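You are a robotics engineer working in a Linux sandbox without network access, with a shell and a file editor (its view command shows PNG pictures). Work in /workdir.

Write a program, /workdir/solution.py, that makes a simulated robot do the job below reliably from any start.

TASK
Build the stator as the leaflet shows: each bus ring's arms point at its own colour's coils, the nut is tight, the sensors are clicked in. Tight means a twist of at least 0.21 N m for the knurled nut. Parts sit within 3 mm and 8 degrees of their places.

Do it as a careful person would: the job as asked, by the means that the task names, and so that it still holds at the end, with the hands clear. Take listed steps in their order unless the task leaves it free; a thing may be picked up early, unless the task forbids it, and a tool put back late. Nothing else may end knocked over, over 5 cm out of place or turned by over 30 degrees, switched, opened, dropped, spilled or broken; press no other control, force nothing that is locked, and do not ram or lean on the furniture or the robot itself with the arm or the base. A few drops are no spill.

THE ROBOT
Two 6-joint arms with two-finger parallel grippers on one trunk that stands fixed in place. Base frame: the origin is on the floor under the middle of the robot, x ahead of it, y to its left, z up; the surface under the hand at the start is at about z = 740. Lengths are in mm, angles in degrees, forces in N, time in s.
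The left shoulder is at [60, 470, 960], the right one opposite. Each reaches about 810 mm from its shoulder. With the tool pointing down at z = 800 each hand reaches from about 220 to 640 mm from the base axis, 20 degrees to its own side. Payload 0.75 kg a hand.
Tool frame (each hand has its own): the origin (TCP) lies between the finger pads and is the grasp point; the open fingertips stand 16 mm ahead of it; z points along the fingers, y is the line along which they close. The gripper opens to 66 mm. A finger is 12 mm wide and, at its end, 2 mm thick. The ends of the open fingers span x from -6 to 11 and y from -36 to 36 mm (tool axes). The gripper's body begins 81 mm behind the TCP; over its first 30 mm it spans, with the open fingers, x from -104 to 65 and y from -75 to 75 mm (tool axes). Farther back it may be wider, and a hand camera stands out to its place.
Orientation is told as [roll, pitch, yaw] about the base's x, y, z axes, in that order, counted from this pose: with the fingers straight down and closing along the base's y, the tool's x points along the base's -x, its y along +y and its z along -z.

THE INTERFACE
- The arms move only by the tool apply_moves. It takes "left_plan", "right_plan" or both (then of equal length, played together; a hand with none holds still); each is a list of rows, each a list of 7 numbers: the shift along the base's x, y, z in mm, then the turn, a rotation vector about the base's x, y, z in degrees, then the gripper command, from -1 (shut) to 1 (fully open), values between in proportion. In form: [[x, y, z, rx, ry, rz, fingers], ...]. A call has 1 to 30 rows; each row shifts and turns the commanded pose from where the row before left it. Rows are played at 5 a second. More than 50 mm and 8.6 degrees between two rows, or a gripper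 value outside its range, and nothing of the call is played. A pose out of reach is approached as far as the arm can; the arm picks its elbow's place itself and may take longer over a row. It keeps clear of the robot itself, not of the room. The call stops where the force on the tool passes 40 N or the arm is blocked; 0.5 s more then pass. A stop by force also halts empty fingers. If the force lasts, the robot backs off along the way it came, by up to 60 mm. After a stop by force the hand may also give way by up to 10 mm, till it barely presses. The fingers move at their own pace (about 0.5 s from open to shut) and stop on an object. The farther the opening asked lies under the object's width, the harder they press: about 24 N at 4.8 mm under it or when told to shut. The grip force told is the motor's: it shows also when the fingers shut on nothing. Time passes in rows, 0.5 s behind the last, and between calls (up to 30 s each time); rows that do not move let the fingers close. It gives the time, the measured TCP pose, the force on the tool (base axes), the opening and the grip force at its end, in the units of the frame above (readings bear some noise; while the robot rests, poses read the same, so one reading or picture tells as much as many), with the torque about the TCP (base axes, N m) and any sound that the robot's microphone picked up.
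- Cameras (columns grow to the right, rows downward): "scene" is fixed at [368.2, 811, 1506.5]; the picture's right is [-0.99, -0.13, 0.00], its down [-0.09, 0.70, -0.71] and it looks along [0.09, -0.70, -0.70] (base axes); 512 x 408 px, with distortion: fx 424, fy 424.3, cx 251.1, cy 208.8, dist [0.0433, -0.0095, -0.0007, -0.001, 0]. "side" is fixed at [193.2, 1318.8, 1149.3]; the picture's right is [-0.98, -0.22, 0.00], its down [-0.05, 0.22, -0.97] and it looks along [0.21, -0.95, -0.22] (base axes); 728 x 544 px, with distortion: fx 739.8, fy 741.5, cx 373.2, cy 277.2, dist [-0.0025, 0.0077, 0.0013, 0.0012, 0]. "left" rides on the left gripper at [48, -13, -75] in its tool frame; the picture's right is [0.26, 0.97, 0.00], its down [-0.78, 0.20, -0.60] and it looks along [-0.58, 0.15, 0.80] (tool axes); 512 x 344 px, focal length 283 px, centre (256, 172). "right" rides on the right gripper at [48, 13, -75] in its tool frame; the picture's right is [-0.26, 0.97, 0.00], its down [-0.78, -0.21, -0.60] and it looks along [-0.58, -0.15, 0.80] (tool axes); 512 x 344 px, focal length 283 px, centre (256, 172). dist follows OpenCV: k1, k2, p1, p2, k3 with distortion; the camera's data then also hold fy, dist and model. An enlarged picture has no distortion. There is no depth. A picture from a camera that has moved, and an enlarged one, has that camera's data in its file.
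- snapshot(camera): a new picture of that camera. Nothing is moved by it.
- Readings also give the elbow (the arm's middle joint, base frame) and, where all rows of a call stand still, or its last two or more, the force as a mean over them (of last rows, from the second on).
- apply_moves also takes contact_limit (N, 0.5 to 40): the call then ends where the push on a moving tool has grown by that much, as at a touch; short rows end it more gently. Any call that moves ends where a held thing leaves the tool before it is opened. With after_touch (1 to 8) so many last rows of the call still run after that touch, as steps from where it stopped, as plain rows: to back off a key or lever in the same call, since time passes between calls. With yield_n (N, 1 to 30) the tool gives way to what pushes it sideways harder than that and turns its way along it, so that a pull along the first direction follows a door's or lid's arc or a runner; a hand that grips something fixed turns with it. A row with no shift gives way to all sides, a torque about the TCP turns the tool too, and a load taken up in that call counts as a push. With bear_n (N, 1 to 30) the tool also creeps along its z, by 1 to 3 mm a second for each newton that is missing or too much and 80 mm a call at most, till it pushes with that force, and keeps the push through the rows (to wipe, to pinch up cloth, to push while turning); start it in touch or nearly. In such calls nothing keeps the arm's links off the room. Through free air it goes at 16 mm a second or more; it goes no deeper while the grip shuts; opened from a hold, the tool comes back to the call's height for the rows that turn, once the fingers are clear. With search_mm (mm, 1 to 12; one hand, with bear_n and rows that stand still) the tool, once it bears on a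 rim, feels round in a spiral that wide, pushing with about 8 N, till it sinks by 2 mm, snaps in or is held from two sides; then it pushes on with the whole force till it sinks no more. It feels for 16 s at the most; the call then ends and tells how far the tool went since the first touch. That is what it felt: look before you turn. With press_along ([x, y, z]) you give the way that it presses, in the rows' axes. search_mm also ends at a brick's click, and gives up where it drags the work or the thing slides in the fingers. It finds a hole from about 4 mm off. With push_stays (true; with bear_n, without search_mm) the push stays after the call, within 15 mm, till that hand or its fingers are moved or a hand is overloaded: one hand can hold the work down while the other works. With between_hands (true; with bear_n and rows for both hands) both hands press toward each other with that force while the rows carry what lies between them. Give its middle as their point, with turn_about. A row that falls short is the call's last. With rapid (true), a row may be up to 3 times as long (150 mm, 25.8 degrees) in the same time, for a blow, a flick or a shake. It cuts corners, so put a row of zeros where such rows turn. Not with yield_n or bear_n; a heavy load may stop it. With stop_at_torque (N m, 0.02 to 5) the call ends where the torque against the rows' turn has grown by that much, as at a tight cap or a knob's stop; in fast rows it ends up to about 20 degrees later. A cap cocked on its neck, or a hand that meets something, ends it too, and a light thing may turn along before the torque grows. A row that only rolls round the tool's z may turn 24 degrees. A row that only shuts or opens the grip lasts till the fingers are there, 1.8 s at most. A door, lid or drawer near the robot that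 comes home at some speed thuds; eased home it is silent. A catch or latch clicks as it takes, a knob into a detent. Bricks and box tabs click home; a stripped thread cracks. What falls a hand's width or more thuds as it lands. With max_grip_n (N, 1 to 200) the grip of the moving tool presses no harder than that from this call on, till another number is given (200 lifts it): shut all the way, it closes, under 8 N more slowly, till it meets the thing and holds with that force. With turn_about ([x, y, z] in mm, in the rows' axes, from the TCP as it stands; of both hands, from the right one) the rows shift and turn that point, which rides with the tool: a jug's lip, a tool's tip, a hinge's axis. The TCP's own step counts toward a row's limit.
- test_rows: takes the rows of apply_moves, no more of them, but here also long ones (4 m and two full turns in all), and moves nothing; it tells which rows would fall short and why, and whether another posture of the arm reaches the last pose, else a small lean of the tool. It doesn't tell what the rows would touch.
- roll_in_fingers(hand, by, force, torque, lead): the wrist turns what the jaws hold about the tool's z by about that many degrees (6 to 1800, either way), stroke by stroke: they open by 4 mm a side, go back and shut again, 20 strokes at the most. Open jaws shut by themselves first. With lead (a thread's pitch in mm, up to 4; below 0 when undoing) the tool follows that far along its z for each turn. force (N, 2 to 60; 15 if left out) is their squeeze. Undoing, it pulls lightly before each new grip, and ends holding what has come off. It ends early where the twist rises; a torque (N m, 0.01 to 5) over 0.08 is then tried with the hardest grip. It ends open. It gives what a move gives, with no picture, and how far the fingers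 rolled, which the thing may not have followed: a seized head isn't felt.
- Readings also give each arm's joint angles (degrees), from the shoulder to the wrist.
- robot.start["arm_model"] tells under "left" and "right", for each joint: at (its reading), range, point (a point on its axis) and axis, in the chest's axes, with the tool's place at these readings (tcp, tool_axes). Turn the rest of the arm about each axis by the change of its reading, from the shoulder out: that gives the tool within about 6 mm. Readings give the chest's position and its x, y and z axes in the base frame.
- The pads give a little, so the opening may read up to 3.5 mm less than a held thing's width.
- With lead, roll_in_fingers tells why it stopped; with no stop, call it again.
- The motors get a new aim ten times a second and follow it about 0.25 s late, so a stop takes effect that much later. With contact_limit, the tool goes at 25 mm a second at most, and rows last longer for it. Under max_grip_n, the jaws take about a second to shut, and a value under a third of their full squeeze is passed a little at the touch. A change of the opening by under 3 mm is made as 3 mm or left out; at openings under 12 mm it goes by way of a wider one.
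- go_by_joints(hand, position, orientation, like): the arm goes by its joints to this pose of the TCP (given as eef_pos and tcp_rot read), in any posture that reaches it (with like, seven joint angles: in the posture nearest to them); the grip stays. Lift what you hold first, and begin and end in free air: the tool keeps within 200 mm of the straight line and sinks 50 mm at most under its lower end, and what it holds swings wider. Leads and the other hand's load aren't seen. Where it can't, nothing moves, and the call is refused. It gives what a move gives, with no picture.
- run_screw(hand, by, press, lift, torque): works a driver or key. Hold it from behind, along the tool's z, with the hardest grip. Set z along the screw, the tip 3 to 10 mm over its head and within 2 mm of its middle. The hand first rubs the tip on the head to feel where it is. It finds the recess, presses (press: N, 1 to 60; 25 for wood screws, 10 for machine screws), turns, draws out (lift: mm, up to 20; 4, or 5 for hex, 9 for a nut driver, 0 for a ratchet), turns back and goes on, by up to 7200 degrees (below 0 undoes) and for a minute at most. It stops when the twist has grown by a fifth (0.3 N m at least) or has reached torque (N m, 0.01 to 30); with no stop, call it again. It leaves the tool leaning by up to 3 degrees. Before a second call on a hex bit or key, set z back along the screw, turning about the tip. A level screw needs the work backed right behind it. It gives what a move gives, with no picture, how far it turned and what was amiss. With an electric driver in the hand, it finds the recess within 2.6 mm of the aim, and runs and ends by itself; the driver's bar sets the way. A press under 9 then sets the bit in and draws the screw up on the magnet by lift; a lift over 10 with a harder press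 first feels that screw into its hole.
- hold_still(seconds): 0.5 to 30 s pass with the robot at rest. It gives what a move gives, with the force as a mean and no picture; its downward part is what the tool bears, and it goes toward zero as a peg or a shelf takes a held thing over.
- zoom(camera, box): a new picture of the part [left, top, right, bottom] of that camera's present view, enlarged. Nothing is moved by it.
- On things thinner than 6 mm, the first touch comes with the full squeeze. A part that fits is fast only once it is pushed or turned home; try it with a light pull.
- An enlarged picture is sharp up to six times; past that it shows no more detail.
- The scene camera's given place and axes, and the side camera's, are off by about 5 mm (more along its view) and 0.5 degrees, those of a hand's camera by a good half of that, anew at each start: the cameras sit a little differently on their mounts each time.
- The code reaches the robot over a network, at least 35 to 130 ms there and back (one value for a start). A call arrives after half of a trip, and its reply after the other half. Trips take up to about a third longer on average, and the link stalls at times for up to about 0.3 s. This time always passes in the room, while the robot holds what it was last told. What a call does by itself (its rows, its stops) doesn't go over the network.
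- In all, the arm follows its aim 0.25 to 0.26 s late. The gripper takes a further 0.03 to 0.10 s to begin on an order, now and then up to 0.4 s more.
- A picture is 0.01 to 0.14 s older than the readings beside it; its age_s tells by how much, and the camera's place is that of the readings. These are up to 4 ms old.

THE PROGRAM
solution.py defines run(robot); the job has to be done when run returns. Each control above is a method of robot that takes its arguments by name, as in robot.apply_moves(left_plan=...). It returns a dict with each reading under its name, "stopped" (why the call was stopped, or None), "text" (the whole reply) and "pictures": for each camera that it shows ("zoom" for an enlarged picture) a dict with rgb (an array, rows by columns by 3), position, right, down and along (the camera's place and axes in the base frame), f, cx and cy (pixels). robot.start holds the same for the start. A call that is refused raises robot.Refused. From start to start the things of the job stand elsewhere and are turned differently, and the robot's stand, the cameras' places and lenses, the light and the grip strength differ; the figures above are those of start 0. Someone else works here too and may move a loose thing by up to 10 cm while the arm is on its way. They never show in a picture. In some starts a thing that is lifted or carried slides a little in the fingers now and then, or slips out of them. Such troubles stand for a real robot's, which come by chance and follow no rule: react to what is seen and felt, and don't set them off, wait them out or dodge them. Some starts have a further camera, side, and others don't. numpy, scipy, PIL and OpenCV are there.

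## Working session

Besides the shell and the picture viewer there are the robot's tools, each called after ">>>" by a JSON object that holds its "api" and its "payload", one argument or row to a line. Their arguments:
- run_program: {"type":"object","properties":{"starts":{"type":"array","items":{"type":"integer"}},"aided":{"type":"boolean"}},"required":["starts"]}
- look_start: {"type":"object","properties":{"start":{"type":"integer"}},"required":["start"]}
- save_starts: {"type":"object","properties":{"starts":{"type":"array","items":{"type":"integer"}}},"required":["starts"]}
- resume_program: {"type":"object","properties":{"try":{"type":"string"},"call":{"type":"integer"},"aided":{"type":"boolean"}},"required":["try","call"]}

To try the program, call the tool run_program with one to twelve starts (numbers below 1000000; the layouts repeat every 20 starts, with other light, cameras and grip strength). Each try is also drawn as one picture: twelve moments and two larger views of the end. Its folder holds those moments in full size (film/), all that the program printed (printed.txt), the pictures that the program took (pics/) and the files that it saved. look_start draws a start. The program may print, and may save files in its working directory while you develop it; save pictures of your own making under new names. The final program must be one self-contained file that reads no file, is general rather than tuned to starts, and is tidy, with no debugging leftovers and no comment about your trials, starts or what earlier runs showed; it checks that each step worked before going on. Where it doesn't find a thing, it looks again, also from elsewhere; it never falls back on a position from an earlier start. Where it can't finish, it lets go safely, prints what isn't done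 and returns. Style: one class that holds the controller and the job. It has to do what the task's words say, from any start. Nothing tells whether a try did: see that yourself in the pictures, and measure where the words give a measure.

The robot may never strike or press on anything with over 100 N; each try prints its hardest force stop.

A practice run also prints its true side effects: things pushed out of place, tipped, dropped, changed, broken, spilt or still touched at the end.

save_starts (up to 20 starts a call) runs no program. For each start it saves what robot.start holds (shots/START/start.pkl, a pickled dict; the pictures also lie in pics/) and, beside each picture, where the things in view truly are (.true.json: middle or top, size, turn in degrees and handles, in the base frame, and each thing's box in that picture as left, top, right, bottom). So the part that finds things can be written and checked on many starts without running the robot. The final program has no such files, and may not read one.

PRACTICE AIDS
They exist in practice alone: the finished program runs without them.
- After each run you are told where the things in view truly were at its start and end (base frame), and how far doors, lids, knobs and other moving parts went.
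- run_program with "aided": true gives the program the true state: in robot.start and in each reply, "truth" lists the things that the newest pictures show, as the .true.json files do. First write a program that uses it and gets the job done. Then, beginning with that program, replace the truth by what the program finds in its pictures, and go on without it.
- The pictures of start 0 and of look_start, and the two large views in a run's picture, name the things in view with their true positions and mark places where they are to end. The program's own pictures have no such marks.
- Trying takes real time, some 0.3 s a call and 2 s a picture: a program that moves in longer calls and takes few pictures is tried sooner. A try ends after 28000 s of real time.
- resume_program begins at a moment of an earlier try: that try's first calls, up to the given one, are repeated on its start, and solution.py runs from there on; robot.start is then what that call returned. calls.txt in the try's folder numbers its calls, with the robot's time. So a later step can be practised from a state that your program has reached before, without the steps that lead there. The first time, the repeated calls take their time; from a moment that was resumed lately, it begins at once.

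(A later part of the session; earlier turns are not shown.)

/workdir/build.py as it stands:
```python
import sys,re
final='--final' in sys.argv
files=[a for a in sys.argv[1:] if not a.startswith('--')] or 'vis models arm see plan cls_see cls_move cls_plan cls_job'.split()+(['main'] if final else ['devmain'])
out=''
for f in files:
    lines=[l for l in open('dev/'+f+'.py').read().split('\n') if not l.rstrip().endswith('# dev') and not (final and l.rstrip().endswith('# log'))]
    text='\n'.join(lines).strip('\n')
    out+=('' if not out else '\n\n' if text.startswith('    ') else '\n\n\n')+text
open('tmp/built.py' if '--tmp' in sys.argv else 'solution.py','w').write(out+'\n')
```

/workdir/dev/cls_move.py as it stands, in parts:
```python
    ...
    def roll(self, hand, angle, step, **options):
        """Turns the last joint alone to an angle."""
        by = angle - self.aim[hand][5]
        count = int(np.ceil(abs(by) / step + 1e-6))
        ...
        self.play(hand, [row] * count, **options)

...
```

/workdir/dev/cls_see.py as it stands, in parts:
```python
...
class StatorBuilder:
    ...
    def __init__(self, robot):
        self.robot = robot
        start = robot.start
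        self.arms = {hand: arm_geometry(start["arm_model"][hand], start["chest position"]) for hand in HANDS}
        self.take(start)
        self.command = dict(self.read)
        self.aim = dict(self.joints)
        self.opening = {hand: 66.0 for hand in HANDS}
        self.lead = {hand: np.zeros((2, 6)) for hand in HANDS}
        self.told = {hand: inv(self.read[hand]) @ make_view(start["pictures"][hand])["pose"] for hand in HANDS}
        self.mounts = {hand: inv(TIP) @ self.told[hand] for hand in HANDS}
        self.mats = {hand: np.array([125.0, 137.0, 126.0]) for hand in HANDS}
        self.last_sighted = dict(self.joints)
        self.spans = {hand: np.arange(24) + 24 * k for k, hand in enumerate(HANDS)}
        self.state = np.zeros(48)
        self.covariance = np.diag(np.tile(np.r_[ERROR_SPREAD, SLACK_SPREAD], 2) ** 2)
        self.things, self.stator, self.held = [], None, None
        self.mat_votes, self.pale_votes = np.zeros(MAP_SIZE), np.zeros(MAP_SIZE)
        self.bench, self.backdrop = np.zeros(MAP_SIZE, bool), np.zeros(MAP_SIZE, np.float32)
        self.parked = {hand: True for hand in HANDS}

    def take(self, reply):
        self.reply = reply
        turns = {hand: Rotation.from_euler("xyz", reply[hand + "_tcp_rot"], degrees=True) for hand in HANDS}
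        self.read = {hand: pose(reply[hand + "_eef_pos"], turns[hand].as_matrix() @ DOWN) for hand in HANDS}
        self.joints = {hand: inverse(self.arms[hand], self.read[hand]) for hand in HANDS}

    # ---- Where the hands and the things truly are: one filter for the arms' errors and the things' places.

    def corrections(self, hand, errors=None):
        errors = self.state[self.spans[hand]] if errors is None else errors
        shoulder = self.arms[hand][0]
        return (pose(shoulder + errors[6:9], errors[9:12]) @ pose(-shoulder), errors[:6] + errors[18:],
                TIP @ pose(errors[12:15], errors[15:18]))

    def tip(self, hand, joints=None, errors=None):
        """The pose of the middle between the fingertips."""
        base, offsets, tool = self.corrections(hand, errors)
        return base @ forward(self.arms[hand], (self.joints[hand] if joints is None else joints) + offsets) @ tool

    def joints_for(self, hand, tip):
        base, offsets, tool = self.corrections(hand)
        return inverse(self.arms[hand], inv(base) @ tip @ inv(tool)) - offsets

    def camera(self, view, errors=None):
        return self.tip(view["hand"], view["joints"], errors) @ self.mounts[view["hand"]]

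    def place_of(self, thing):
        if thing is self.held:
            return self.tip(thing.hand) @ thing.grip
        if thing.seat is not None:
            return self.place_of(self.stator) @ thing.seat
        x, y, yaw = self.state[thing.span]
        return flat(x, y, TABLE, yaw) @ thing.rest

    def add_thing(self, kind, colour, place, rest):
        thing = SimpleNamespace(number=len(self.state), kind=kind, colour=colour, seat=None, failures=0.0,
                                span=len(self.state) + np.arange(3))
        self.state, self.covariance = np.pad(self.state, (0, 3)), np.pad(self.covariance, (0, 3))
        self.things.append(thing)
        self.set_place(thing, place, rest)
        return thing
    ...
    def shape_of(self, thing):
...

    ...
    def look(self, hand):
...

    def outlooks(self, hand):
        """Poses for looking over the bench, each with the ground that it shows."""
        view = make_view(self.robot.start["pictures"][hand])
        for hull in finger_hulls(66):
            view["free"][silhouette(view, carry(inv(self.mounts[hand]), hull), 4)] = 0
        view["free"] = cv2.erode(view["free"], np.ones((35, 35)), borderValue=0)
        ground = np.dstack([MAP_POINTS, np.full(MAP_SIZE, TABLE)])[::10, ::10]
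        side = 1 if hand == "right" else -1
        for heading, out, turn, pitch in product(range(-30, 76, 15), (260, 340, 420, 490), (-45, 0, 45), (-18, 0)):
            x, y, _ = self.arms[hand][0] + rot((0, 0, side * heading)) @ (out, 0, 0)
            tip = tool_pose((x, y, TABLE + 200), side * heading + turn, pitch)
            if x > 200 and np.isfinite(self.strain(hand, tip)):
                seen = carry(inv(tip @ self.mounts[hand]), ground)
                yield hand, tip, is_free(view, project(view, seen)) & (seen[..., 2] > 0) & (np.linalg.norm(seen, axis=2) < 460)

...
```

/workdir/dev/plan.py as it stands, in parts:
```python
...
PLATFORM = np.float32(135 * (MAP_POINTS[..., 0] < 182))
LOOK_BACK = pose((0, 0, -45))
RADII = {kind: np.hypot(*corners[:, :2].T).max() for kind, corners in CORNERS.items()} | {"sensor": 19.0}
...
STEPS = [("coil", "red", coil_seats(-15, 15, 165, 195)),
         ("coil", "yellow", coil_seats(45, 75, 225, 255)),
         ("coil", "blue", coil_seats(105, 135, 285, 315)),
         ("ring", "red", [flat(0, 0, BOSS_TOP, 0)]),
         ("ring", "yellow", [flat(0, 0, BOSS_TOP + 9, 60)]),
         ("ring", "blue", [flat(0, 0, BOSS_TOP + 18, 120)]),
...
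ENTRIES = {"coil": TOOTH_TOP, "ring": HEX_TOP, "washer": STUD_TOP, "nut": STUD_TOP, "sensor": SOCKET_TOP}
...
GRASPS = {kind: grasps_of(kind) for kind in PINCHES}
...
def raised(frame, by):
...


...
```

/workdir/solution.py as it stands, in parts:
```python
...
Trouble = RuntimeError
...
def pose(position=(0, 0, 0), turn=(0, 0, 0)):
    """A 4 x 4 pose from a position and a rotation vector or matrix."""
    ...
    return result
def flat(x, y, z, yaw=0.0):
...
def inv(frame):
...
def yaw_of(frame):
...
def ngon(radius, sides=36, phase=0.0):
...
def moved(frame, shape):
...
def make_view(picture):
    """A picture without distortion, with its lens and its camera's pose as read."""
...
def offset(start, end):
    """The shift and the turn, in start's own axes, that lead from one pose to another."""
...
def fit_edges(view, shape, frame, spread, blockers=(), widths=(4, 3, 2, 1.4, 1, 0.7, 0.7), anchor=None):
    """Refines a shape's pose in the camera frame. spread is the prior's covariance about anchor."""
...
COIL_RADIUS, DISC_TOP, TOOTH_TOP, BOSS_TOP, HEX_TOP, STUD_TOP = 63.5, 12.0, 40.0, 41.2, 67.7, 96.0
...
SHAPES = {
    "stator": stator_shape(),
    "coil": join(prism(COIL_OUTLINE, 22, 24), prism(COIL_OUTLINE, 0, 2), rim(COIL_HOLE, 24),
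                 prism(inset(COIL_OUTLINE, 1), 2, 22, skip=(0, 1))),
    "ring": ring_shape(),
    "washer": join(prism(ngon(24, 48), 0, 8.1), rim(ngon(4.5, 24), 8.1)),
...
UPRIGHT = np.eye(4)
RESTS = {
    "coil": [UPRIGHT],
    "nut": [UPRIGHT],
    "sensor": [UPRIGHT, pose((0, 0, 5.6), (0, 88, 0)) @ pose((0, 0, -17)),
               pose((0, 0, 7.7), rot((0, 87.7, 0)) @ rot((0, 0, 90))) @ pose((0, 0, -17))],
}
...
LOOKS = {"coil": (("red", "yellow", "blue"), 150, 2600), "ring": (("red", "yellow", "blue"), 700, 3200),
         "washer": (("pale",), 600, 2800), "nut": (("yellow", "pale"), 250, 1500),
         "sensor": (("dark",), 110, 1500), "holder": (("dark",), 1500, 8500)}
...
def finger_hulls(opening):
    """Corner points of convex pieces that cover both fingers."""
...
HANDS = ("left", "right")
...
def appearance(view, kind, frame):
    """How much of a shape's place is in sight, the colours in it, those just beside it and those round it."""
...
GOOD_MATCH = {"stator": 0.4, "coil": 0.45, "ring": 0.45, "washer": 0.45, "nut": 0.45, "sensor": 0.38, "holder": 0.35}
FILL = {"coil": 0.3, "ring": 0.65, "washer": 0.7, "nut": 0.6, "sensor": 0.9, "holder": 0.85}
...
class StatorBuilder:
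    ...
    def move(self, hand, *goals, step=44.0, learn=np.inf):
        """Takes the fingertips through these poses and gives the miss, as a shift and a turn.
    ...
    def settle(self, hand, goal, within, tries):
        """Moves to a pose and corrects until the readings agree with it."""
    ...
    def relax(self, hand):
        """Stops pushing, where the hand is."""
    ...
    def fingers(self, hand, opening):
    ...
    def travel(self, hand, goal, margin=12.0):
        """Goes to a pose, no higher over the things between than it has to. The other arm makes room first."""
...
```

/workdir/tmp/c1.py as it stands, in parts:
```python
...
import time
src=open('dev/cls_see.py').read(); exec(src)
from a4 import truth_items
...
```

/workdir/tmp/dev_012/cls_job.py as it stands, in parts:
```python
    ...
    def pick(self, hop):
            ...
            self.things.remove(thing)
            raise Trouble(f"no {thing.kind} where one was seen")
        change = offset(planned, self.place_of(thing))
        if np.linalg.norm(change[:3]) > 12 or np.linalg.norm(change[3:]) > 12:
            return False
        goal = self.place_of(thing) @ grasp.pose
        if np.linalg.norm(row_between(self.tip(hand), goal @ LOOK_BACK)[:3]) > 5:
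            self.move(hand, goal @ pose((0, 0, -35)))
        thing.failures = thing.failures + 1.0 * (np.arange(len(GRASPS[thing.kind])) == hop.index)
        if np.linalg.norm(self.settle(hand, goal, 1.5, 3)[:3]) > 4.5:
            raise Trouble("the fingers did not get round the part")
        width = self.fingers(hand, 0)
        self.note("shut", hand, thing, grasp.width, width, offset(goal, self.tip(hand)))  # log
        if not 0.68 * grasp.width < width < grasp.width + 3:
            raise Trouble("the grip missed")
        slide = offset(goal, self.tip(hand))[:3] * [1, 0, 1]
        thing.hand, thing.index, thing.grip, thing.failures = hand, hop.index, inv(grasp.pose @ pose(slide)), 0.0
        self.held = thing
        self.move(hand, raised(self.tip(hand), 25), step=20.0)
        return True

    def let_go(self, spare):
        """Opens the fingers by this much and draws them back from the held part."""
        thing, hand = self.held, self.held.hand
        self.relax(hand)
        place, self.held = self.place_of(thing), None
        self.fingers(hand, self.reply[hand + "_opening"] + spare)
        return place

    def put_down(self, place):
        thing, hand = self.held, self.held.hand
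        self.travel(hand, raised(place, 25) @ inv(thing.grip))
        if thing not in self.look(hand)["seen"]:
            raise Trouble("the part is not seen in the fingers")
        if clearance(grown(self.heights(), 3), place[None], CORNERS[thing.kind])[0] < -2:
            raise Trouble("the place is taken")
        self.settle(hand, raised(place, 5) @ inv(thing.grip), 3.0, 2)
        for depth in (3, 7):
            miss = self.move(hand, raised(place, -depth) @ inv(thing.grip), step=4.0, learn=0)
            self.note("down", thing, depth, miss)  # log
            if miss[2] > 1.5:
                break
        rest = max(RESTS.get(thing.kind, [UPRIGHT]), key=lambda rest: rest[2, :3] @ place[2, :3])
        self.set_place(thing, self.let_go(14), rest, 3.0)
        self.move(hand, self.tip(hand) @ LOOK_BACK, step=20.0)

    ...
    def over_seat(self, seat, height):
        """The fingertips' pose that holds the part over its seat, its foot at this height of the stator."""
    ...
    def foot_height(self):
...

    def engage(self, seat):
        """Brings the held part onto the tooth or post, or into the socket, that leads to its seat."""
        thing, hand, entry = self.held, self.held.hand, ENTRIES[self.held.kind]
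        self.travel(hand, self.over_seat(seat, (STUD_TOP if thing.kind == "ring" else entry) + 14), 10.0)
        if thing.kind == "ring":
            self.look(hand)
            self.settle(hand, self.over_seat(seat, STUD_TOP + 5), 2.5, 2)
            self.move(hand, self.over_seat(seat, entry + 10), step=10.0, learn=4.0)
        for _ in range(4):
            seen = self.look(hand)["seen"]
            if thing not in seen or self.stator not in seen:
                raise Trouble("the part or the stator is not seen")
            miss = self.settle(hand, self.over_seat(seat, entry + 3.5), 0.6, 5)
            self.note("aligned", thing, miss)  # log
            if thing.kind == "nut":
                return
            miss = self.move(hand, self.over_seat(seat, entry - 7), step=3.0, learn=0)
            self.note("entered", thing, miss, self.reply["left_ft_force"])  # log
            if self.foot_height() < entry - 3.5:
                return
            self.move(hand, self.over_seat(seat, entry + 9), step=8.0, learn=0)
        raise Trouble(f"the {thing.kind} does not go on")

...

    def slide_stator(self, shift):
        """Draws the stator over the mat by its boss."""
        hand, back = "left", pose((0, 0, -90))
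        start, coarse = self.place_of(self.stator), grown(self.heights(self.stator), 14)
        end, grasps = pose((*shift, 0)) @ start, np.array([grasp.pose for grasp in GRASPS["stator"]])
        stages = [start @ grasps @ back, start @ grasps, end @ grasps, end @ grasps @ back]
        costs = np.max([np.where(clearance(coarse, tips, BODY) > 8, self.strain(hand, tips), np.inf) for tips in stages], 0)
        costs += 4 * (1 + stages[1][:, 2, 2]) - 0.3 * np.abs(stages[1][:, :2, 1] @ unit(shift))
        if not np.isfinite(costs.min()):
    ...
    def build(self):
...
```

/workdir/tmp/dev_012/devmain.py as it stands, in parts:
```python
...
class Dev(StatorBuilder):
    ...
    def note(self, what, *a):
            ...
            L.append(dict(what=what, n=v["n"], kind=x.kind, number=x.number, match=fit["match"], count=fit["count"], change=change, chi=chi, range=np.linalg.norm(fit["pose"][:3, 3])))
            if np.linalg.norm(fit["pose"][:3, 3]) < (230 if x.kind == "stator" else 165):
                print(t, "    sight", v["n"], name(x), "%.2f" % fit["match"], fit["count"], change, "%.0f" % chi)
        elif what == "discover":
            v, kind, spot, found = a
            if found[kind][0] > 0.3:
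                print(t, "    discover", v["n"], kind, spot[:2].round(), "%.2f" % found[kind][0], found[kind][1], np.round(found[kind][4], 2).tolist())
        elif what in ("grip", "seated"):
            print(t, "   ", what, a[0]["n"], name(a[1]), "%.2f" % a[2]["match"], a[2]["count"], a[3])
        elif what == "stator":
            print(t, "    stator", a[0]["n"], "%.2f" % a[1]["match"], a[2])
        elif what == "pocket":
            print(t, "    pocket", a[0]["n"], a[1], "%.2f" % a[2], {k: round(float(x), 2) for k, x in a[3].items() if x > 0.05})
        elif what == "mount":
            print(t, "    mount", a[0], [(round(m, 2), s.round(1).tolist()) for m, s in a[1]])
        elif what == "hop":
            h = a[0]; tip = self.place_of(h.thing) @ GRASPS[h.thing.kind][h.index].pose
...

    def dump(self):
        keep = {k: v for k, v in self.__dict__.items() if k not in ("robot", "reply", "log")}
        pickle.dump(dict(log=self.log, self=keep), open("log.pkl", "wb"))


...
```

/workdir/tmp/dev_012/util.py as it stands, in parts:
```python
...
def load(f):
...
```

```bash
cd /workdir; grep " seated \| pushed " runs/012_start1/printed.txt | cut -c1-120
```

```text
  72.5     pushed red coil#10 2.5 [-0.4 -0.9  2.4  0.2  0.3 -0.2] -0.1 [-2.0, 2.2, 12.7]
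  75.8     seated 13 red coil#10 0.72 193 [-0.3  0.7  0.6  0.8 -0.2 -0.2]
 112.2     pushed red coil#9 2.5 [ 0.1  0.1  2.4  0.3  0.1 -0.1] -0.1 [0.3, 0.2, 7.3]
 115.5     seated 19 red coil#9 0.71 226 [-0.3  0.4 -0.1  0.1 -0.5  0.2]
 177.6     pushed red coil#1 2.5 [-0.3  0.9  2.7  0.3 -0.  -0.1] 0.2 [-4.6, 3.7, 5.9]
 180.6     seated 26 red coil#1 0.74 175 [-0.2  0.8  0.5  1.2  0.3 -0. ]
 228.3     pushed red coil#2 2.5 [-0.9 -0.6  2.4 -0.3 -0.1  0.1] -0.1 [-4.2, 2.2, 8.2]
 231.3     seated 31 red coil#2 0.67 223 [ 0.6 -0.1 -0.1  0.4 -1.4  0.4]
 259.7     pushed yellow coil#12 2.5 [-0.5 -0.1  3.6 -0.2  0.1 -0.2] 1.1 [-0.1, 0.2, 9.7]
 262.7     seated 34 yellow coil#12 0.82 200 [ 0.3 -0.3  1.1 -1.4 -0.4 -0. ]
 283.9     pushed yellow coil#14 2.5 [ 0.4 -0.6  2.5 -0.2 -0.1  0.2] 0.0 [-0.5, -0.3, 6.2]
 287.3     seated 37 yellow coil#14 0.85 194 [ 0.3 -0.5  0.7 -2.  -0.  -0.3]
 307.4     pushed yellow coil#15 2.5 [ 0.3 -0.9  3.  -0.  -0.2 -0.3] 0.5 [-1.5, 1.2, 4.3]
 310.4     seated 40 yellow coil#15 0.75 191 [ 0.1 -0.8  0.1 -1.  -0.7  0.1]
 370.1     pushed yellow coil#3 2.5 [-0.2 -0.1  3.1  0.3  0.2 -0.4] 0.6 [-2.2, 2.9, 7.7]
 373.1     seated 47 yellow coil#3 0.85 171 [-0.  -0.   0.9 -0.4 -0.4 -0.4]
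 413.0     pushed blue coil#18 2.5 [-1.8 -0.1  2.3  0.2  0.1 -0.2] -0.2 [-4.4, 4.4, 6.4]
 416.0     seated 52 blue coil#18 0.76 217 [-0.2 -0.3  1.8 -0.4 -0.1 -0.1]
 449.2     pushed blue coil#17 2.5 [-0.7 -0.6  2.6 -0.1 -0.2 -0.3] 0.1 [7.4, -6.3, 10.3]
 452.2     seated 55 blue coil#17 0.80 172 [ 0.4 -0.4  0.5 -1.  -0.2 -0.3]
 524.2     pushed blue coil#23 2.5 [-1.1 -0.2  2.5  0.1  0.1 -0.1] -0.0 [0.2, 0.3, 3.4]
 527.5     seated 61 blue coil#23 0.80 157 [-0.3 -0.   0.2  0.7  0.4 -0.2]
 587.5     pushed blue coil#5 2.5 [-0.2  0.3  2.7 -0.1 -0.  -0.4] 0.2 [-1.6, 1.0, 9.6]
 590.5     seated 67 blue coil#5 0.82 145 [ 0.1 -0.4  0.8 -0.3 -0.7  0.1]
 627.2     pushed red ring#11 2.5 [-0.5  0.2  3.6 -0.1 -0.3 -0.2] 1.1 [-1.7, 1.0, 9.4]
 630.2     seated 72 red ring#11 0.71 203 [ 0.2 -0.1  0.7  0.6 -0.2 -0.1]
 677.9     pushed yellow ring#16 2.5 [-0.5 -0.2  3.3  0.2  0.4  0.1] 0.8 [1.5, 0.0, 9.1]
 680.9     seated 78 yellow ring#16 0.75 199 [-0.1 -0.1  1.1  0.6 -0.3 -0. ]
 714.9     pushed blue ring#13 2.5 [-0.2 -0.3  2.5  0.1 -0.  -0.1] 0.0 [0.0, -0.1, 8.5]
 718.2     seated 83 blue ring#13 0.81 203 [-0.1  0.2  0.8  0.9 -0.4 -0.2]
 764.9     pushed washer#19 2.5 [ 0.4 -0.3  2.8 -0.3 -0.1  0.1] 0.3 [2.5, -2.0, 7.4]
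 768.4     seated 88 washer#19 0.74 136 [-0.4  0.4  0.1 -4.5 -1.5  0.3]
END seated 16 pics 92 cpu 80
```

```bash
cd /workdir; python3 - <<'E'
s=open('dev/cls_job.py').read()
a=s.index("    def engage(self, seat):"); b=s.index("    def slide_stator")
s=s[:a]+'''    def press(self, seat, height, push, radius=0.0):
        """Pushes the held part down to a height, circling its seat's axis to shake it in. Gives its foot's height."""
        ways = [flat(x, y, 0, 3 * x * y / radius ** 2) for x, y in ngon(radius, 8)] if radius else []
        goals = [self.over_seat(seat @ way, height) for way in ways + [UPRIGHT]]
        miss = self.move(self.held.hand, *goals, step=6.0, learn=0, force=(0, 0, -push))
        self.note("press", height, push, radius, self.foot_height() - height, miss, self.reply["left_ft_force"])  # log
        return self.foot_height()

    def engage(self, seat):
        """Brings the held part onto the tooth or post, or into the socket, that leads to its seat."""
        thing, hand, entry = self.held, self.held.hand, ENTRIES[self.held.kind]
        self.travel(hand, self.over_seat(seat, (STUD_TOP if thing.kind == "ring" else entry) + 14), 10.0)
        if thing.kind == "ring":
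            self.look(hand)
            self.settle(hand, self.over_seat(seat, STUD_TOP + 5), 2.5, 2)
            self.move(hand, self.over_seat(seat, entry + 10), step=10.0, learn=4.0)
        for _ in range(4):
            seen = self.look(hand)["seen"]
            if thing not in seen or self.stator not in seen:
                raise Trouble("the part or the stator is not seen")
            miss = self.settle(hand, self.over_seat(seat, entry + 3.5), 1.0, 4)
            self.note("aligned", thing, miss)  # log
            if any(self.press(seat, entry - 3, 5, radius) < entry - 4.2 for radius in (0, 1.5, 2.5, 3.5)):
                return
            self.move(hand, self.over_seat(seat, entry + 9), step=8.0, learn=0)
        raise Trouble(f"the {thing.kind} does not go on")

    def rise_over(self, view, thing, seat):
        """How far over its seat a view shows a part; None where it isn't there."""
        stator = inv(self.camera(view)) @ self.place_of(self.stator)
        blockers = moved(stator, SHAPES["stator"])[1] if thing.kind == "sensor" else ()
        fits = [fit_edges(view, SHAPES[thing.kind], stator @ raised(seat, rise), [1, 1, 3, 2, 2, 3], blockers)
                for rise in np.arange(0, ENTRIES[thing.kind] - seat[2, 3] + 4, 4)]
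        fit = max(fits, key=lambda one: one["match"])
        change, (_, inside, _, _) = offset(stator @ seat, fit["pose"]), appearance(view, thing.kind, fit["pose"])
        filled = sum(inside[colour] for colour in ([thing.colour] if thing.colour else LOOKS[thing.kind][0]))
        self.note("seated", view, thing, fit, change, filled)  # log
        if (fit["match"] > GOOD_MATCH[thing.kind] and filled > 0.35 * FILL[thing.kind]
                and np.hypot(*change[:2]) < 3 and np.abs(change[3:]).max() < 8):
            return change[2]

    def twist(self, hand):
        return -float(self.read[hand][:3, 2] @ self.reply[hand + "_torque"])

    def turn_nut(self, hand, near_home):
        """Makes one stroke with the wrist, feeling for the twist near the end of the thread. Tells if it is tight."""
        if not near_home:
            self.roll(hand, STROKE, 8.5, stop_at_torque=0.25)
            return False
        twists = []
        for angle in np.arange(self.aim[hand][5] + 12, STROKE, 12):
            self.roll(hand, angle, 6.0)
            twists.append(self.twist(hand))
            self.note("twist", self.joints[hand][5], round(twists[-1] * 100), self.reply[hand + "_opening"], self.foot_height())  # log
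            if len(twists) > 1 and min(twists[-2:]) > TIGHT:
                return True
            if self.reply[hand + "_opening"] < 28:
                break
        return False

    def drive_home(self, seat):
        """Takes the held part as far toward its seat as one grip does. Tells whether it is fast there."""
        kind, hand, floor = self.held.kind, self.held.hand, seat[2, 3]
        if kind == "nut":
            rise = self.foot_height() - floor
            if rise > THREAD + 1.5:
                self.press(seat, floor + THREAD, 4)
            else:
                self.relax(hand)
            return self.turn_nut(hand, rise < 2.2)
        if kind == "sensor":
            for push in (4, 8, 12, 16, 20, 24, 28):
                self.press(seat, max(floor, self.foot_height() - (10 if push == 4 else 0)), push)
            return True
        return any(self.press(seat, floor, push, radius) < floor + 1.5 for push, radius in ((6, 0), (9, 1.5), (14, 2)))

    def insert(self, seat, option):
        """Puts the held part on its seat, and takes it anew for as long as it is seen not to be home."""
        thing, hand = self.held, self.held.hand
        grasp = GRASPS[thing.kind][thing.index]
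        self.engage(option)
        for _ in range(16 if thing.kind == "nut" else 3):
            fast = self.drive_home(option)
            self.let_go(12 if thing.kind == "nut" else 7)
            self.things.remove(thing)
            if thing.kind == "nut" and not fast:
                self.roll(hand, -STROKE, 23.0)
            else:
                self.move(hand, raised(self.tip(hand), 45), step=20.0)
            rise = self.rise_over(self.look(hand), thing, option)
            if rise is None:
                break
            self.things.append(thing)
            if rise < 2.4 and (fast or thing.kind != "nut"):
                thing.seat = seat
                return
            thing.seat = raised(option, rise)
            if thing.kind == "nut":
                grip = inv(self.place_of(thing)) @ self.tip(hand) @ inv(grasp.pose)
                thing.seat = thing.seat @ flat(0, 0, 0, yaw_of(grip))
            self.grip(hand, thing, thing.index)
            thing.seat = None
        raise Trouble(f"the {thing.kind} is not home")

'''+s[b:]
a=s.index("        thing.failures = thing.failures + 1.0"); b=s.index("    def let_go")
s=s[:a]+'''        thing.failures = thing.failures + 1.0 * (np.arange(len(GRASPS[thing.kind])) == hop.index)
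        self.grip(hand, thing, hop.index)
        self.move(hand, raised(self.tip(hand), 25), step=20.0)
        return True

    def grip(self, hand, thing, index):
        """Brings the open fingers round a part and shuts them."""
        grasp = GRASPS[thing.kind][index]
        goal = self.place_of(thing) @ grasp.pose
        if np.linalg.norm(self.settle(hand, goal, 1.5, 4)[:3]) > 4.5:
            raise Trouble("the fingers did not get round the part")
        self.relax(hand)
        width = self.fingers(hand, 0)
        self.note("shut", hand, thing, grasp.width, width, offset(goal, self.tip(hand)))  # log
        if not 0.68 * grasp.width < width < grasp.width + 3:
            raise Trouble("the grip missed")
        slide = offset(goal, self.tip(hand))[:3] * [1, 0, 1]
        thing.hand, thing.index, thing.grip, thing.failures = hand, index, inv(grasp.pose @ pose(slide)), 0.0
        self.held = thing

'''+s[b:]
a=s.index("        for depth in (3, 7):"); b=s.index("        rest = max(RESTS")
s=s[:a]+'''        for depth in (1, 5):
            miss = self.move(hand, raised(place, -depth) @ inv(thing.grip), step=4.0, learn=0, force=(0, 0, -3))
            self.note("down", thing, depth, miss)  # log
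            if miss[2] > -0.5:
                break
        if miss[2] - depth > 5:
            raise Trouble("the part does not get down to the bench")
'''+s[b:]
open('dev/cls_job.py','w').write(s)
s=open('dev/plan.py').read()
s=s.replace('LOOK_BACK = ','STROKE, THREAD, TIGHT = 158.0, 8.5, 0.6\nLOOK_BACK = ')
open('dev/plan.py','w').write(s)
s=open('dev/devmain.py').read()
s=s.replace('''"%.2f" % a[2]["match"], a[2]["count"], a[3])''','''"%.2f" % a[2]["match"], a[2]["count"], a[3], *["%.2f" % x for x in a[4:]])''')
a=s.index("    def dump(self):")
s=s[:a]+'''    def take(self, reply):
        super().take(reply)
        extra = {k: v for k, v in reply.items() if v and not k.startswith(("left", "right", "chest", "text", "pictures", "clock", "stopped in", "arm_model", "truth"))}
        if extra:
            print("%6.1f" % reply["clock"], "  EXTRA", str(extra)[:200])

    def advance(self, *a):
        keep = {k: v for k, v in self.__dict__.items() if k not in ("robot", "reply", "log", "moments") + MAPS}
        self.moments[self.robot.calls] = pickle.dumps(keep)
        print("%6.1f" % self.reply["clock"], "call", self.robot.calls)
        return super().advance(*a)

    def survey(self):
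        if not RESUME:
            return super().survey()

    def dump(self):
        steps = [seat for *_, seats in STEPS for seat in seats]
        pickle.dump(dict(log=self.log, moments=self.moments, maps={k: getattr(self, k).astype(np.float16 if "votes" in k else getattr(self, k).dtype) for k in MAPS}), open("log.pkl", "wb"))


MAPS = ("mat_votes", "pale_votes", "bench", "backdrop")
RESUME = None


class Counting:
    def __init__(self, robot):
        self.inner, self.calls = robot, 0

    def __getattr__(self, name):
        thing = getattr(self.inner, name)
        if name in ("start", "Refused"):
            return thing
        def call(**options):
            self.calls += 1
            return thing(**options)
        return call


def revive(folder, call):
    D = pickle.load(open("/workdir/runs/" + folder + "/log.pkl", "rb"))
    B = Dev.__new__(Dev)
    B.__dict__.update(pickle.loads(D["moments"][call]))
    B.__dict__.update({k: v.astype(float) if "votes" in k else v for k, v in D["maps"].items()})
    seats = [seat for *_, seats in STEPS for seat in seats]
    for thing in B.things:
        if thing.seat is not None:
            thing.seat = next((seat for seat in seats if np.allclose(seat, thing.seat)), thing.seat)
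        if np.allclose(thing.rest, POCKET):
            thing.rest = POCKET
    return B


def run(robot):
    if RESUME:
        B = revive(*RESUME)
        B.robot = Counting(robot)
        B.robot.calls = RESUME[1]
        B.take(robot.start)
    else:
        B = Dev(Counting(robot))
    B.log, B.moments = [], {}
    try:
        B.build()
    except SystemExit:
        pass
    except BaseException:
        print(traceback.format_exc())
    finally:
        B.dump()
    print("END seated", sum(t.seat is not None for t in B.things), "pics", B.pics, "cpu %.0f" % time.process_time())
'''
open('dev/devmain.py','w').write(s)
s=open('build.py').read()
s=s.replace("open('tmp/built.py'","""for a in sys.argv:
    if a.startswith('--resume='):
        folder,call=a[9:].split(':'); out=out.replace('RESUME = None','RESUME = (%r, %s)'%(folder,call))
open('tmp/built.py'""")
open('build.py','w').write(s)
s=open('dev/cls_see.py').read()
s=s.replace('''        view = make_view(self.robot.start["pictures"][hand])
        for hull in finger_hulls(66):''','''        view = dict(self.lenses[hand], free=self.lenses[hand]["free"].copy())
        for hull in finger_hulls(66):''')
s=s.replace('''        self.told = {hand: inv(self.read[hand]) @ make_view(start["pictures"][hand])["pose"] for hand in HANDS}
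''','''        views = {hand: make_view(start["pictures"][hand]) for hand in HANDS}
        self.lenses = {hand: {key: views[hand][key] for key in ("f", "centre", "free")} for hand in HANDS}
        self.told = {hand: inv(self.read[hand]) @ views[hand]["pose"] for hand in HANDS}
''')
open('dev/cls_see.py','w').write(s)
E
python3 build.py; python3 -m pyflakes solution.py 2>/dev/null | head; python3 -c "import solution"
```

```text
(no output)
```

```bash
cd /workdir; python3 - <<'E'
s=open('dev/cls_job.py').read()
s=s.replace('''            if rise > THREAD + 1.5:
                self.press(seat, floor + THREAD, 4)
            else:
                self.relax(hand)
            return self.turn_nut(hand, rise < 2.2)
''','''            if rise > THREAD - 0.7:
                self.press(seat, floor + THREAD, 4)
            try:
                return self.turn_nut(hand, rise < 2.2)
            except Trouble:
                return False
''')
open('dev/cls_job.py','w').write(s)
s=open('dev/devmain.py').read()
s=s.replace('''    print("END seated"''','''    print("\\n" * 40 + "." * 1500 + "END seated"''') if False else s
open('dev/devmain.py','w').write(s)
E
python3 build.py
```

```text
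(no output)
```

>>> {"api": "run_program", "payload": {
  "starts": [1]
}}

```text
start 1: the program ran to its end; ended at 394 s after 271 calls; force stops 7, the hardest at 40 N; side effects: ax coil1 is still touched; picture: runs/020_start1/film.png
truly, at the start (base frame, mm): stator back iron middle [430.0, 140.0, 789.0], turned -90.0 degrees; red coil middle [451.0, 304.0, 752.0], turned 176.0 degrees; red coil middle [413.0, -99.0, 752.0], turned 67.0 degrees; yellow coil middle [354.0, 330.0, 752.0], turned 83.0 degrees; yellow coil middle [290.0, -97.0, 752.0], turned -22.0 degrees; blue coil middle [435.0, 495.0, 752.0], turned 55.0 degrees; blue coil middle [324.0, -268.0, 752.0], turned 160.0 degrees; red coil middle [288.0, 402.0, 752.0], turned -139.0 degrees; red coil middle [348.0, -172.0, 752.0], turned -104.0 degrees; yellow coil middle [424.0, 402.0, 752.0], turned -88.0 degrees; yellow coil middle [277.0, 31.0, 752.0], turned 10.0 degrees; blue coil middle [384.0, 575.0, 752.0], turned 112.0 degrees; blue coil middle [483.0, -19.0, 752.0], turned 64.0 degrees; red bus ring middle [626.0, 419.0, 744.0], turned 120.0 degrees; yellow bus ring middle [662.0, 560.0, 744.0], turned 168.0 degrees; blue bus ring middle [566.0, 302.0, 744.0], turned -176.0 degrees
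truly, at the end (base frame, mm): stator back iron middle [430.0, 140.0, 789.0], turned -90.0 degrees; red coil middle [387.0, 157.0, 766.0], turned 75.0 degrees; red coil middle [334.0, 524.0, 988.0], turned 0.0 degrees; yellow coil middle [354.0, 330.0, 752.0], turned 83.0 degrees; yellow coil middle [290.0, -97.0, 752.0], turned -22.0 degrees; blue coil middle [435.0, 495.0, 752.0], turned 55.0 degrees; blue coil middle [324.0, -268.0, 752.0], turned 160.0 degrees; red coil middle [387.0, 123.0, 766.0], turned 105.0 degrees; red coil middle [348.0, -172.0, 752.0], turned -104.0 degrees; yellow coil middle [424.0, 402.0, 752.0], turned -88.0 degrees; yellow coil middle [277.0, 31.0, 752.0], turned 10.0 degrees; blue coil middle [384.0, 575.0, 752.0], turned 112.0 degrees; blue coil middle [483.0, -19.0, 752.0], turned 64.0 degrees; red bus ring middle [626.0, 419.0, 744.0], turned 120.0 degrees; yellow bus ring middle [662.0, 560.0, 744.0], turned 168.0 degrees; blue bus ring middle [566.0, 302.0, 744.0], turned -176.0 degrees
t tip [258.5 240.3 772.5] seen 2 missing [('coil', 'red')]
 365.6   EXTRA {'stops so far': '6, the hardest at 40 N'}
 366.8   EXTRA {'stops so far': '6, the hardest at 40 N'}
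 366.8     down red coil#11 1 [-0.3  0.3  0.7 -0.1 -0.   0. ]
 367.7   EXTRA {'stops so far': '6, the hardest at 40 N'}
 368.5   EXTRA {'stops so far': '6, the hardest at 40 N'}
 369.7   EXTRA {'stops so far': '6, the hardest at 40 N'}
 369.7 call 253
 369.7 HOP red coil#11 [260. 240. 740.] left cost 0.00 grasp 5 42 tilt 0 -> ('seat', array([61., 16., 14.]))
 370.7   EXTRA {'stops so far': '6, the hardest at 40 N'}
 370.7     sight 49 red coil#11 0.78 221 [ 0.6 -0.6 -0.4  0.2  0.1  0.1] 1
 370.7   view 49 left tip [259.4 240.6 793.3] seen 3 missing [('coil', 'red')]
 372.6   EXTRA {'stops so far': '6, the hardest at 40 N'}
 373.4   EXTRA {'stops so far': '6, the hardest at 40 N'}
 374.9   EXTRA {'stops so far': '6, the hardest at 40 N'}
 374.9     shut left red coil#11 42 41.0 [ 0.4  0.1  0.4 -0.2  0.2  0.1]
 375.9   EXTRA {'stops so far': '6, the hardest at 40 N'}
 380.1   EXTRA {'stops so far': '6, the hardest at 40 N'}
 380.1     grip 50 red coil#11 0.51 253 [ 0.  -0.5 -0.5 -0.5  0.6 -0.1]
 380.1     sight 50 stator#0 0.68 593 [-0.2 -0.2  0.4 -0.   0.   0.4] 5
 380.1     discover 50 coil [350. 328.] 0.65 yellow [0.65, 1.0, 0.0, 1.0, 1.04]
 380.1   view 50 left tip [381.1 120.1 805. ] seen 3 missing [('coil', 'red')]
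 381.6   EXTRA {'stops so far': '6, the hardest at 40 N'}
 382.4   EXTRA {'stops so far': '6, the hardest at 40 N'}
 383.2   EXTRA {'stops so far': '6, the hardest at 40 N'}
 384.1   EXTRA {'stops so far': '6, the hardest at 40 N'}
 384.1     aligned red coil#11 [ 0.1  0.6  1.9 -0.1 -0.3  0.2]
 385.2   EXTRA {'stops so far': '6, the hardest at 40 N'}
 385.2     press 38.8 5 0 -1.4 [-0.1  0.8 -1.4  0.2  0.1  0.1] [-7.8, 8.5, 6.4]
 387.4   EXTRA {'stopped': 'stopped in row 5 (left hand): the force on the tool passed its limit at 40 N (the readings are from after the stop); the commanded pose is now the measured one', 'stops so far': '7, the h
 388.2   EXTRA {'stops so far': '7, the hardest at 40 N'}
 388.2   TROUBLE stopped in row 5 (left hand): the force on the tool passed its limit at 40 N (the readings are from after the stop); the commanded pose is now the measured one
 389.4   EXTRA {'stops so far': '7, the hardest at 40 N'}
 393.1   EXTRA {'stops so far': '7, the hardest at 40 N'}
 393.9   EXTRA {'stops so far': '7, the hardest at 40 N'}
END seated 1 pics 50 cpu 51
```

```bash
cd /workdir; grep -v "EXTRA {'stops so" runs/020_start1/printed.txt | grep -v "sight\|discover" | sed -n 14,75p | cut -c1-170
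```

```text
  26.9     pocket 6 0 0.74 {'mat': 0.88, 'dark': 0.12}
  26.9     pocket 6 36 0.75 {'mat': 0.82, 'dark': 0.18}
  26.9   view 6 right tip [ 293.5 -235.9  942.7] seen 6 missing [('coil', 'red')]
  26.9   view 7 right tip [ 454.4 -579.2  940.2] seen 0 missing [('coil', 'red')]
  26.9     pocket 8 -36 1.00 {'dark': 1.0}
  26.9     pocket 8 0 1.00 {'dark': 1.0}
  26.9   view 8 right tip [ 416.8 -265.1  940.5] seen 4 missing [('coil', 'red')]
  40.8   view 9 left tip [310.1 536.3 941.3] seen 3 missing [('coil', 'red')]
  43.8   view 10 left tip [353.1 300.5 940.5] seen 7 missing []
  43.8 call 24
  43.8 HOP red coil#7 [448. 299. 740.] left cost 0.00 grasp 16 42 tilt 0 -> ('seat', array([ 61., -16.,  14.]))
  46.7   view 11 left tip [447.3 299.7 793.3] seen 4 missing []
  50.8     shut left red coil#7 42 41.0 [ 0.3  1.2  0.1 -0.  -0.  -0. ]
  55.9     grip 12 red coil#7 0.57 256 [-0.1 -1.   0.3 -0.3 -0.2  0. ]
  55.9   view 12 left tip [382.3 153.6 802.5] seen 5 missing []
  58.2     aligned red coil#7 [ 0.4 -0.2 -1.2 -0.2 -0.  -0.3]
  59.2     press 38.8 5 0 -3.5 [-1.1  0.1 -3.5  0.2  0.4 -0.2] [-0.1, -0.7, 3.9]
  60.8     press 13.8 6 0 0.1 [-1.  -0.1  0.1  0.4  0.4 -0.1] [0.8, 0.0, 11.5]
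  63.8   view 13 left tip [382.1 151.8 808.7] seen 4 missing [('coil', 'red')]
  63.8     seated 13 red coil#7 0.73 224 [ 0.5 -0.1  0.6  0.6 -0.6 -0.4] 0.61
  63.8 call 40
  63.8 HOP red coil#21 [284. 399. 740.] left cost 1.09 grasp 15 42 tilt 10 -> (array([340., 440., 740.]), 'up 1.0')
  72.8   view 14 left tip [291.7 403.3 794.6] seen 3 missing []
  76.9     shut left red coil#21 42 41.0 [ 0.2  0.8  0.3 -0.2  0.1  0.1]
  80.8     grip 15 red coil#21 0.71 255 [-0.2  1.2 -0.1  1.2  0.1 -0.2]
  80.8   view 15 left tip [339.4 442.3 774.3] seen 2 missing []
  83.6     down red coil#21 1 [ 1.2 -0.3  1.4 -0.1 -0.3  0.1]
  86.5 call 53
  86.5 HOP red coil#21 [341. 439. 740.] left cost 0.00 grasp 16 42 tilt 0 -> ('seat', array([61., 16., 14.]))
  88.0   view 16 left tip [342.3 440.5 794.6] seen 4 missing []
  92.1     shut left red coil#21 42 41.0 [-0.6 -0.8  0.5 -0.  -0.4  0.1]
  95.8     grip 17 red coil#21 0.57 251 [-0.4  0.6  0.4 -0.4  0.5  0.2]
  95.8   view 17 left tip [380.8 118.8 802.1] seen 6 missing []
  97.4     aligned red coil#21 [-0.7 -0.  -0.2 -0.1 -0.2 -0.2]
  98.4     press 38.8 5 0 -3.3 [-1.   0.3 -3.3  0.3  0.2 -0.1] [-2.3, 1.3, 2.9]
 100.0     press 13.8 6 0 0.0 [-1.3  0.2  0.   0.2  0.1  0. ] [0.7, -1.8, 11.2]
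 103.0   view 18 left tip [380.2 121.1 809. ] seen 6 missing [('coil', 'red')]
 103.0     seated 18 red coil#21 0.77 215 [ 0.6  3.2 -0.8  7.9  0.   0.3] 0.61
 103.0   TROUBLE the coil is not home
 107.8   view 19 left tip [353.6 298.7 941.5] seen 5 missing [('coil', 'red')]
 109.7   view 20 left tip [299.7 230.  940.5] seen 6 missing [('coil', 'red')]
 113.5   view 21 left tip [272.2 107.8 939.5] seen 5 missing [('coil', 'red')]
 116.9   view 22 left tip [358.2 172.8 940.8] seen 8 missing [('coil', 'red')]
 119.6   view 23 left tip [534.9 344.9 940.4] seen 3 missing [('coil', 'red')]
 125.7     pocket 24 -36 0.85 {'mat': 0.2, 'dark': 0.8}
 125.7     pocket 24 0 0.88 {'mat': 0.17, 'dark': 0.83}
 125.7     pocket 24 36 0.88 {'mat': 0.13, 'dark': 0.87}
 125.7   view 24 right tip [ 356.  -174.7  937.7] seen 5 missing [('coil', 'red')]
 130.3   view 25 left tip [319.9 472.  940.2] seen 5 missing [('coil', 'red')]
 134.1   view 26 left tip [303.7  43.  942.2] seen 7 missing [('coil', 'red')]
 139.8   view 27 right tip [ 464.8 -362.   940.8] seen 2 missing [('coil', 'red')]
 144.0   view 28 left tip [466.5 578.  938.9] seen 2 missing [('coil', 'red')]
 144.0 call 94
 144.0 HOP red coil#11 [ 406. -105.  740.] right cost 1.50 grasp 5 42 tilt 0 -> (array([320., -40., 740.]), 'up 1.0')
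 151.9   view 29 right tip [ 404.7 -103.6  795.6] seen 3 missing [('coil', 'red')]
 155.3     shut right red coil#11 42 41.0 [-0.5 -1.   0.4 -0.  -0.2 -0.2]
 161.4     grip 30 red coil#11 0.55 243 [-0.1  0.3  0.5  0.1  0.  -0.5]
 161.4   view 30 right tip [320.7 -38.5 774.6] seen 5 missing [('coil', 'red')]
 165.2     down red coil#11 1 [ 0.2  2.8  2.8  0.5 -0.2 -0.1]
 168.6 call 109
 168.6 HOP red coil#11 [320. -37. 740.] left cost 0.00 grasp 5 42 tilt 0 -> ('seat', array([61., 16., 14.]))
 175.7   view 31 left tip [322.5 -35.7 796.1] seen 6 missing [('coil', 'red')]
```

```bash
cd /workdir; python3 - <<'E'
s=open('dev/cls_job.py').read()
s=s.replace('''        blockers = moved(stator, SHAPES["stator"])[1] if thing.kind == "sensor" else ()
        fits = [fit_edges(view, SHAPES[thing.kind], stator @ raised(seat, rise), [1, 1, 3, 2, 2, 3], blockers)
                for rise in np.arange(0, ENTRIES[thing.kind] - seat[2, 3] + 4, 4)]
        fit = max(fits, key=lambda one: one["match"])
''','''        blockers = moved(stator, self.shape_of(self.stator))[1][12:] if thing.kind in ("coil", "sensor") else ()
        fits = [fit_edges(view, SHAPES[thing.kind], stator @ raised(seat, rise), [0.5, 0.5, 3, 0.7, 0.7, 2], blockers,
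                          widths=(3, 2, 1.4, 1, 0.7, 0.7))
                for rise in np.arange(0, ENTRIES[thing.kind] - seat[2, 3] + 4, 3)]
        fit = max(fits, key=lambda one: one["match"] + 0.05 * (one is fits[0]))
''')
s=s.replace('''        return any(self.press(seat, floor, push, radius) < floor + 1.5 for push, radius in ((6, 0), (9, 1.5), (14, 2)))
''','''        return any(self.press(seat, max(floor, self.foot_height() - 11), push, radius) < floor + 1.5
                   for push, radius in ((4, 0), (5, 0), (7, 0), (8, 1.5), (12, 2)))
''')
open('dev/cls_job.py','w').write(s)
s=open('dev/devmain.py').read()
s=s.replace('"stopped in", ','"stopped", "stops so", ')
open('dev/devmain.py','w').write(s)
E
python3 build.py --resume=020_start1:53
```

```text
(no output)
```

>>> {"api": "resume_program", "payload": {
  "try": "020_start1",
  "call": 53
}}

```text
start 1: the program ran to its end; ended at 924 s after 572 calls; force stops 0; side effects: none; picture: runs/021_start1/film.png
truly, at the start (base frame, mm): stator back iron middle [430.0, 140.0, 789.0], turned -90.0 degrees; red coil middle [451.0, 304.0, 752.0], turned 176.0 degrees; red coil middle [413.0, -99.0, 752.0], turned 67.0 degrees; yellow coil middle [354.0, 330.0, 752.0], turned 83.0 degrees; yellow coil middle [290.0, -97.0, 752.0], turned -22.0 degrees; blue coil middle [435.0, 495.0, 752.0], turned 55.0 degrees; blue coil middle [324.0, -268.0, 752.0], turned 160.0 degrees; red coil middle [288.0, 402.0, 752.0], turned -139.0 degrees; red coil middle [348.0, -172.0, 752.0], turned -104.0 degrees; yellow coil middle [424.0, 402.0, 752.0], turned -88.0 degrees; yellow coil middle [277.0, 31.0, 752.0], turned 10.0 degrees; blue coil middle [384.0, 575.0, 752.0], turned 112.0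 degrees; blue coil middle [483.0, -19.0, 752.0], turned 64.0 degrees; red bus ring middle [626.0, 419.0, 744.0], turned 120.0 degrees; yellow bus ring middle [662.0, 560.0, 744.0], turned 168.0 degrees; blue bus ring middle [566.0, 302.0, 744.0], turned -176.0 degrees
truly, at the end (base frame, mm): stator back iron middle [430.0, 140.0, 789.0], turned -90.0 degrees; red coil middle [386.0, 157.0, 766.0], turned 75.0 degrees; red coil middle [509.0, 124.0, 766.0], turned -105.0 degrees; yellow coil middle [464.0, 201.0, 766.0], turned -15.0 degrees; yellow coil middle [403.0, 96.0, 766.0], turned 135.0 degrees; blue coil middle [464.0, 79.0, 766.0], turned -165.0 degrees; blue coil middle [431.0, 201.0, 766.0], turned 15.0 degrees; red coil middle [386.0, 124.0, 766.0], turned 105.0 degrees; red coil middle [509.0, 157.0, 766.0], turned -75.0 degrees; yellow coil middle [492.0, 185.0, 766.0], turned -45.0 degrees; yellow coil middle [431.0, 79.0, 766.0], turned 165.0 degrees; blue coil middle [493.0, 96.0, 766.0], turned -135.0 degrees; blue coil middle [404.0, 185.0, 766.0], turned 45.0 degrees; red bus ring middle [448.0, 140.0, 787.0], turned -92.0 degrees; yellow bus ring middle [448.0, 140.0, 796.0], turned -33.0 degrees; blue bus ring middle [448.0, 140.0, 805.0], turned 27.0 degrees
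iew 88 left tip [445.4 134.  823. ] seen 1 missing [('nut', None)]
 827.1     seated 88 nut#4 0.52 119 [-0.  -0.2  1.6  0.3  0.7  0.2] 0.85
 830.8     shut left nut#4 32 30.7 [-1.6  0.   1.3 -0.  -0.1  0. ]
 832.0     twist -146.0 9 30.7 79.7
 833.2     twist -134.0 9 30.7 79.6
 834.4     twist -121.7 6 30.7 79.7
 835.6     twist -110.2 13 30.7 79.6
 836.8     twist -98.2 10 30.7 79.6
 838.1     twist -86.2 15 30.7 79.6
 839.3     twist -74.7 20 30.7 79.5
 840.5     twist -62.4 18 30.7 79.5
 841.7     twist -50.5 17 30.7 79.5
 842.9     twist -38.7 16 30.7 79.4
 844.0     twist -26.8 30 30.7 79.3
 845.2     twist -14.9 31 30.7 79.3
 846.4     twist -2.9 29 30.7 79.3
 847.6     twist 8.9 34 30.5 79.4
 848.8     twist 20.6 33 30.5 79.5
 850.0     twist 32.2 37 30.7 79.4
 851.2     twist 44.8 33 30.0 79.6
 852.9     twist 57.9 13 28.3 79.8
 854.6     twist 71.2 -6 25.0 79.5
 859.0     sight 89 stator#0 0.53 1909 [ 0.6 -0.3 -0.1  0.1  0.1 -0. ] 6
 859.0   view 89 left tip [437.  110.8 831.2] seen 1 missing [('nut', None)]
 859.0     seated 89 nut#4 0.65 56 [ 0.1  0.2  0.7 -0.2 -0.2 -0.1] 0.87
 864.6   TROUBLE the fingers did not get round the part
 873.5   view 90 left tip [300.  231.7 939.6] seen 2 missing []
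 873.5 call 581
 875.8   view 91 left tip [284.9 342.9 941.4] seen 1 missing []
 875.8   TROUBLE no nut is found
 880.6   view 92 left tip [283.7 343.8 938.3] seen 1 missing []
 880.6 call 587
 882.2   view 93 left tip [281.3 341.6 939.3] seen 1 missing []
 882.2   TROUBLE no nut is found
 886.8   view 94 left tip [240.1 289.6 941.5] seen 1 missing []
 886.8 call 593
 890.6   view 95 left tip [286.2 341.2 940. ] seen 1 missing []
 890.6   TROUBLE no nut is found
 895.5   view 96 left tip [283.9 341.1 938.2] seen 1 missing []
 895.5 call 599
 896.9   view 97 left tip [282.5 338.5 940.4] seen 1 missing []
 896.9   TROUBLE no nut is found
 901.7   view 98 left tip [285.2 339.2 940.8] seen 1 missing []
 901.7 call 605
 903.3   view 99 left tip [286.8 339.4 940. ] seen 1 missing []
 903.3   TROUBLE no nut is found
 908.1   view 100 left tip [285.9 339.8 939.9] seen 1 missing []
 908.1 call 611
 910.9   view 101 left tip [284.1 338.7 940.6] seen 1 missing []
 910.9   TROUBLE no nut is found
 914.7   view 102 left tip [285.  338.5 941.5] seen 1 missing []
 914.7 call 617
 916.0   view 103 left tip [285.  339.2 940.2] seen 1 missing []
 916.0   TROUBLE no nut is found
 919.6   view 104 left tip [284.8 340.2 940.8] seen 1 missing []
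END seated 17 pics 104 cpu 77
```

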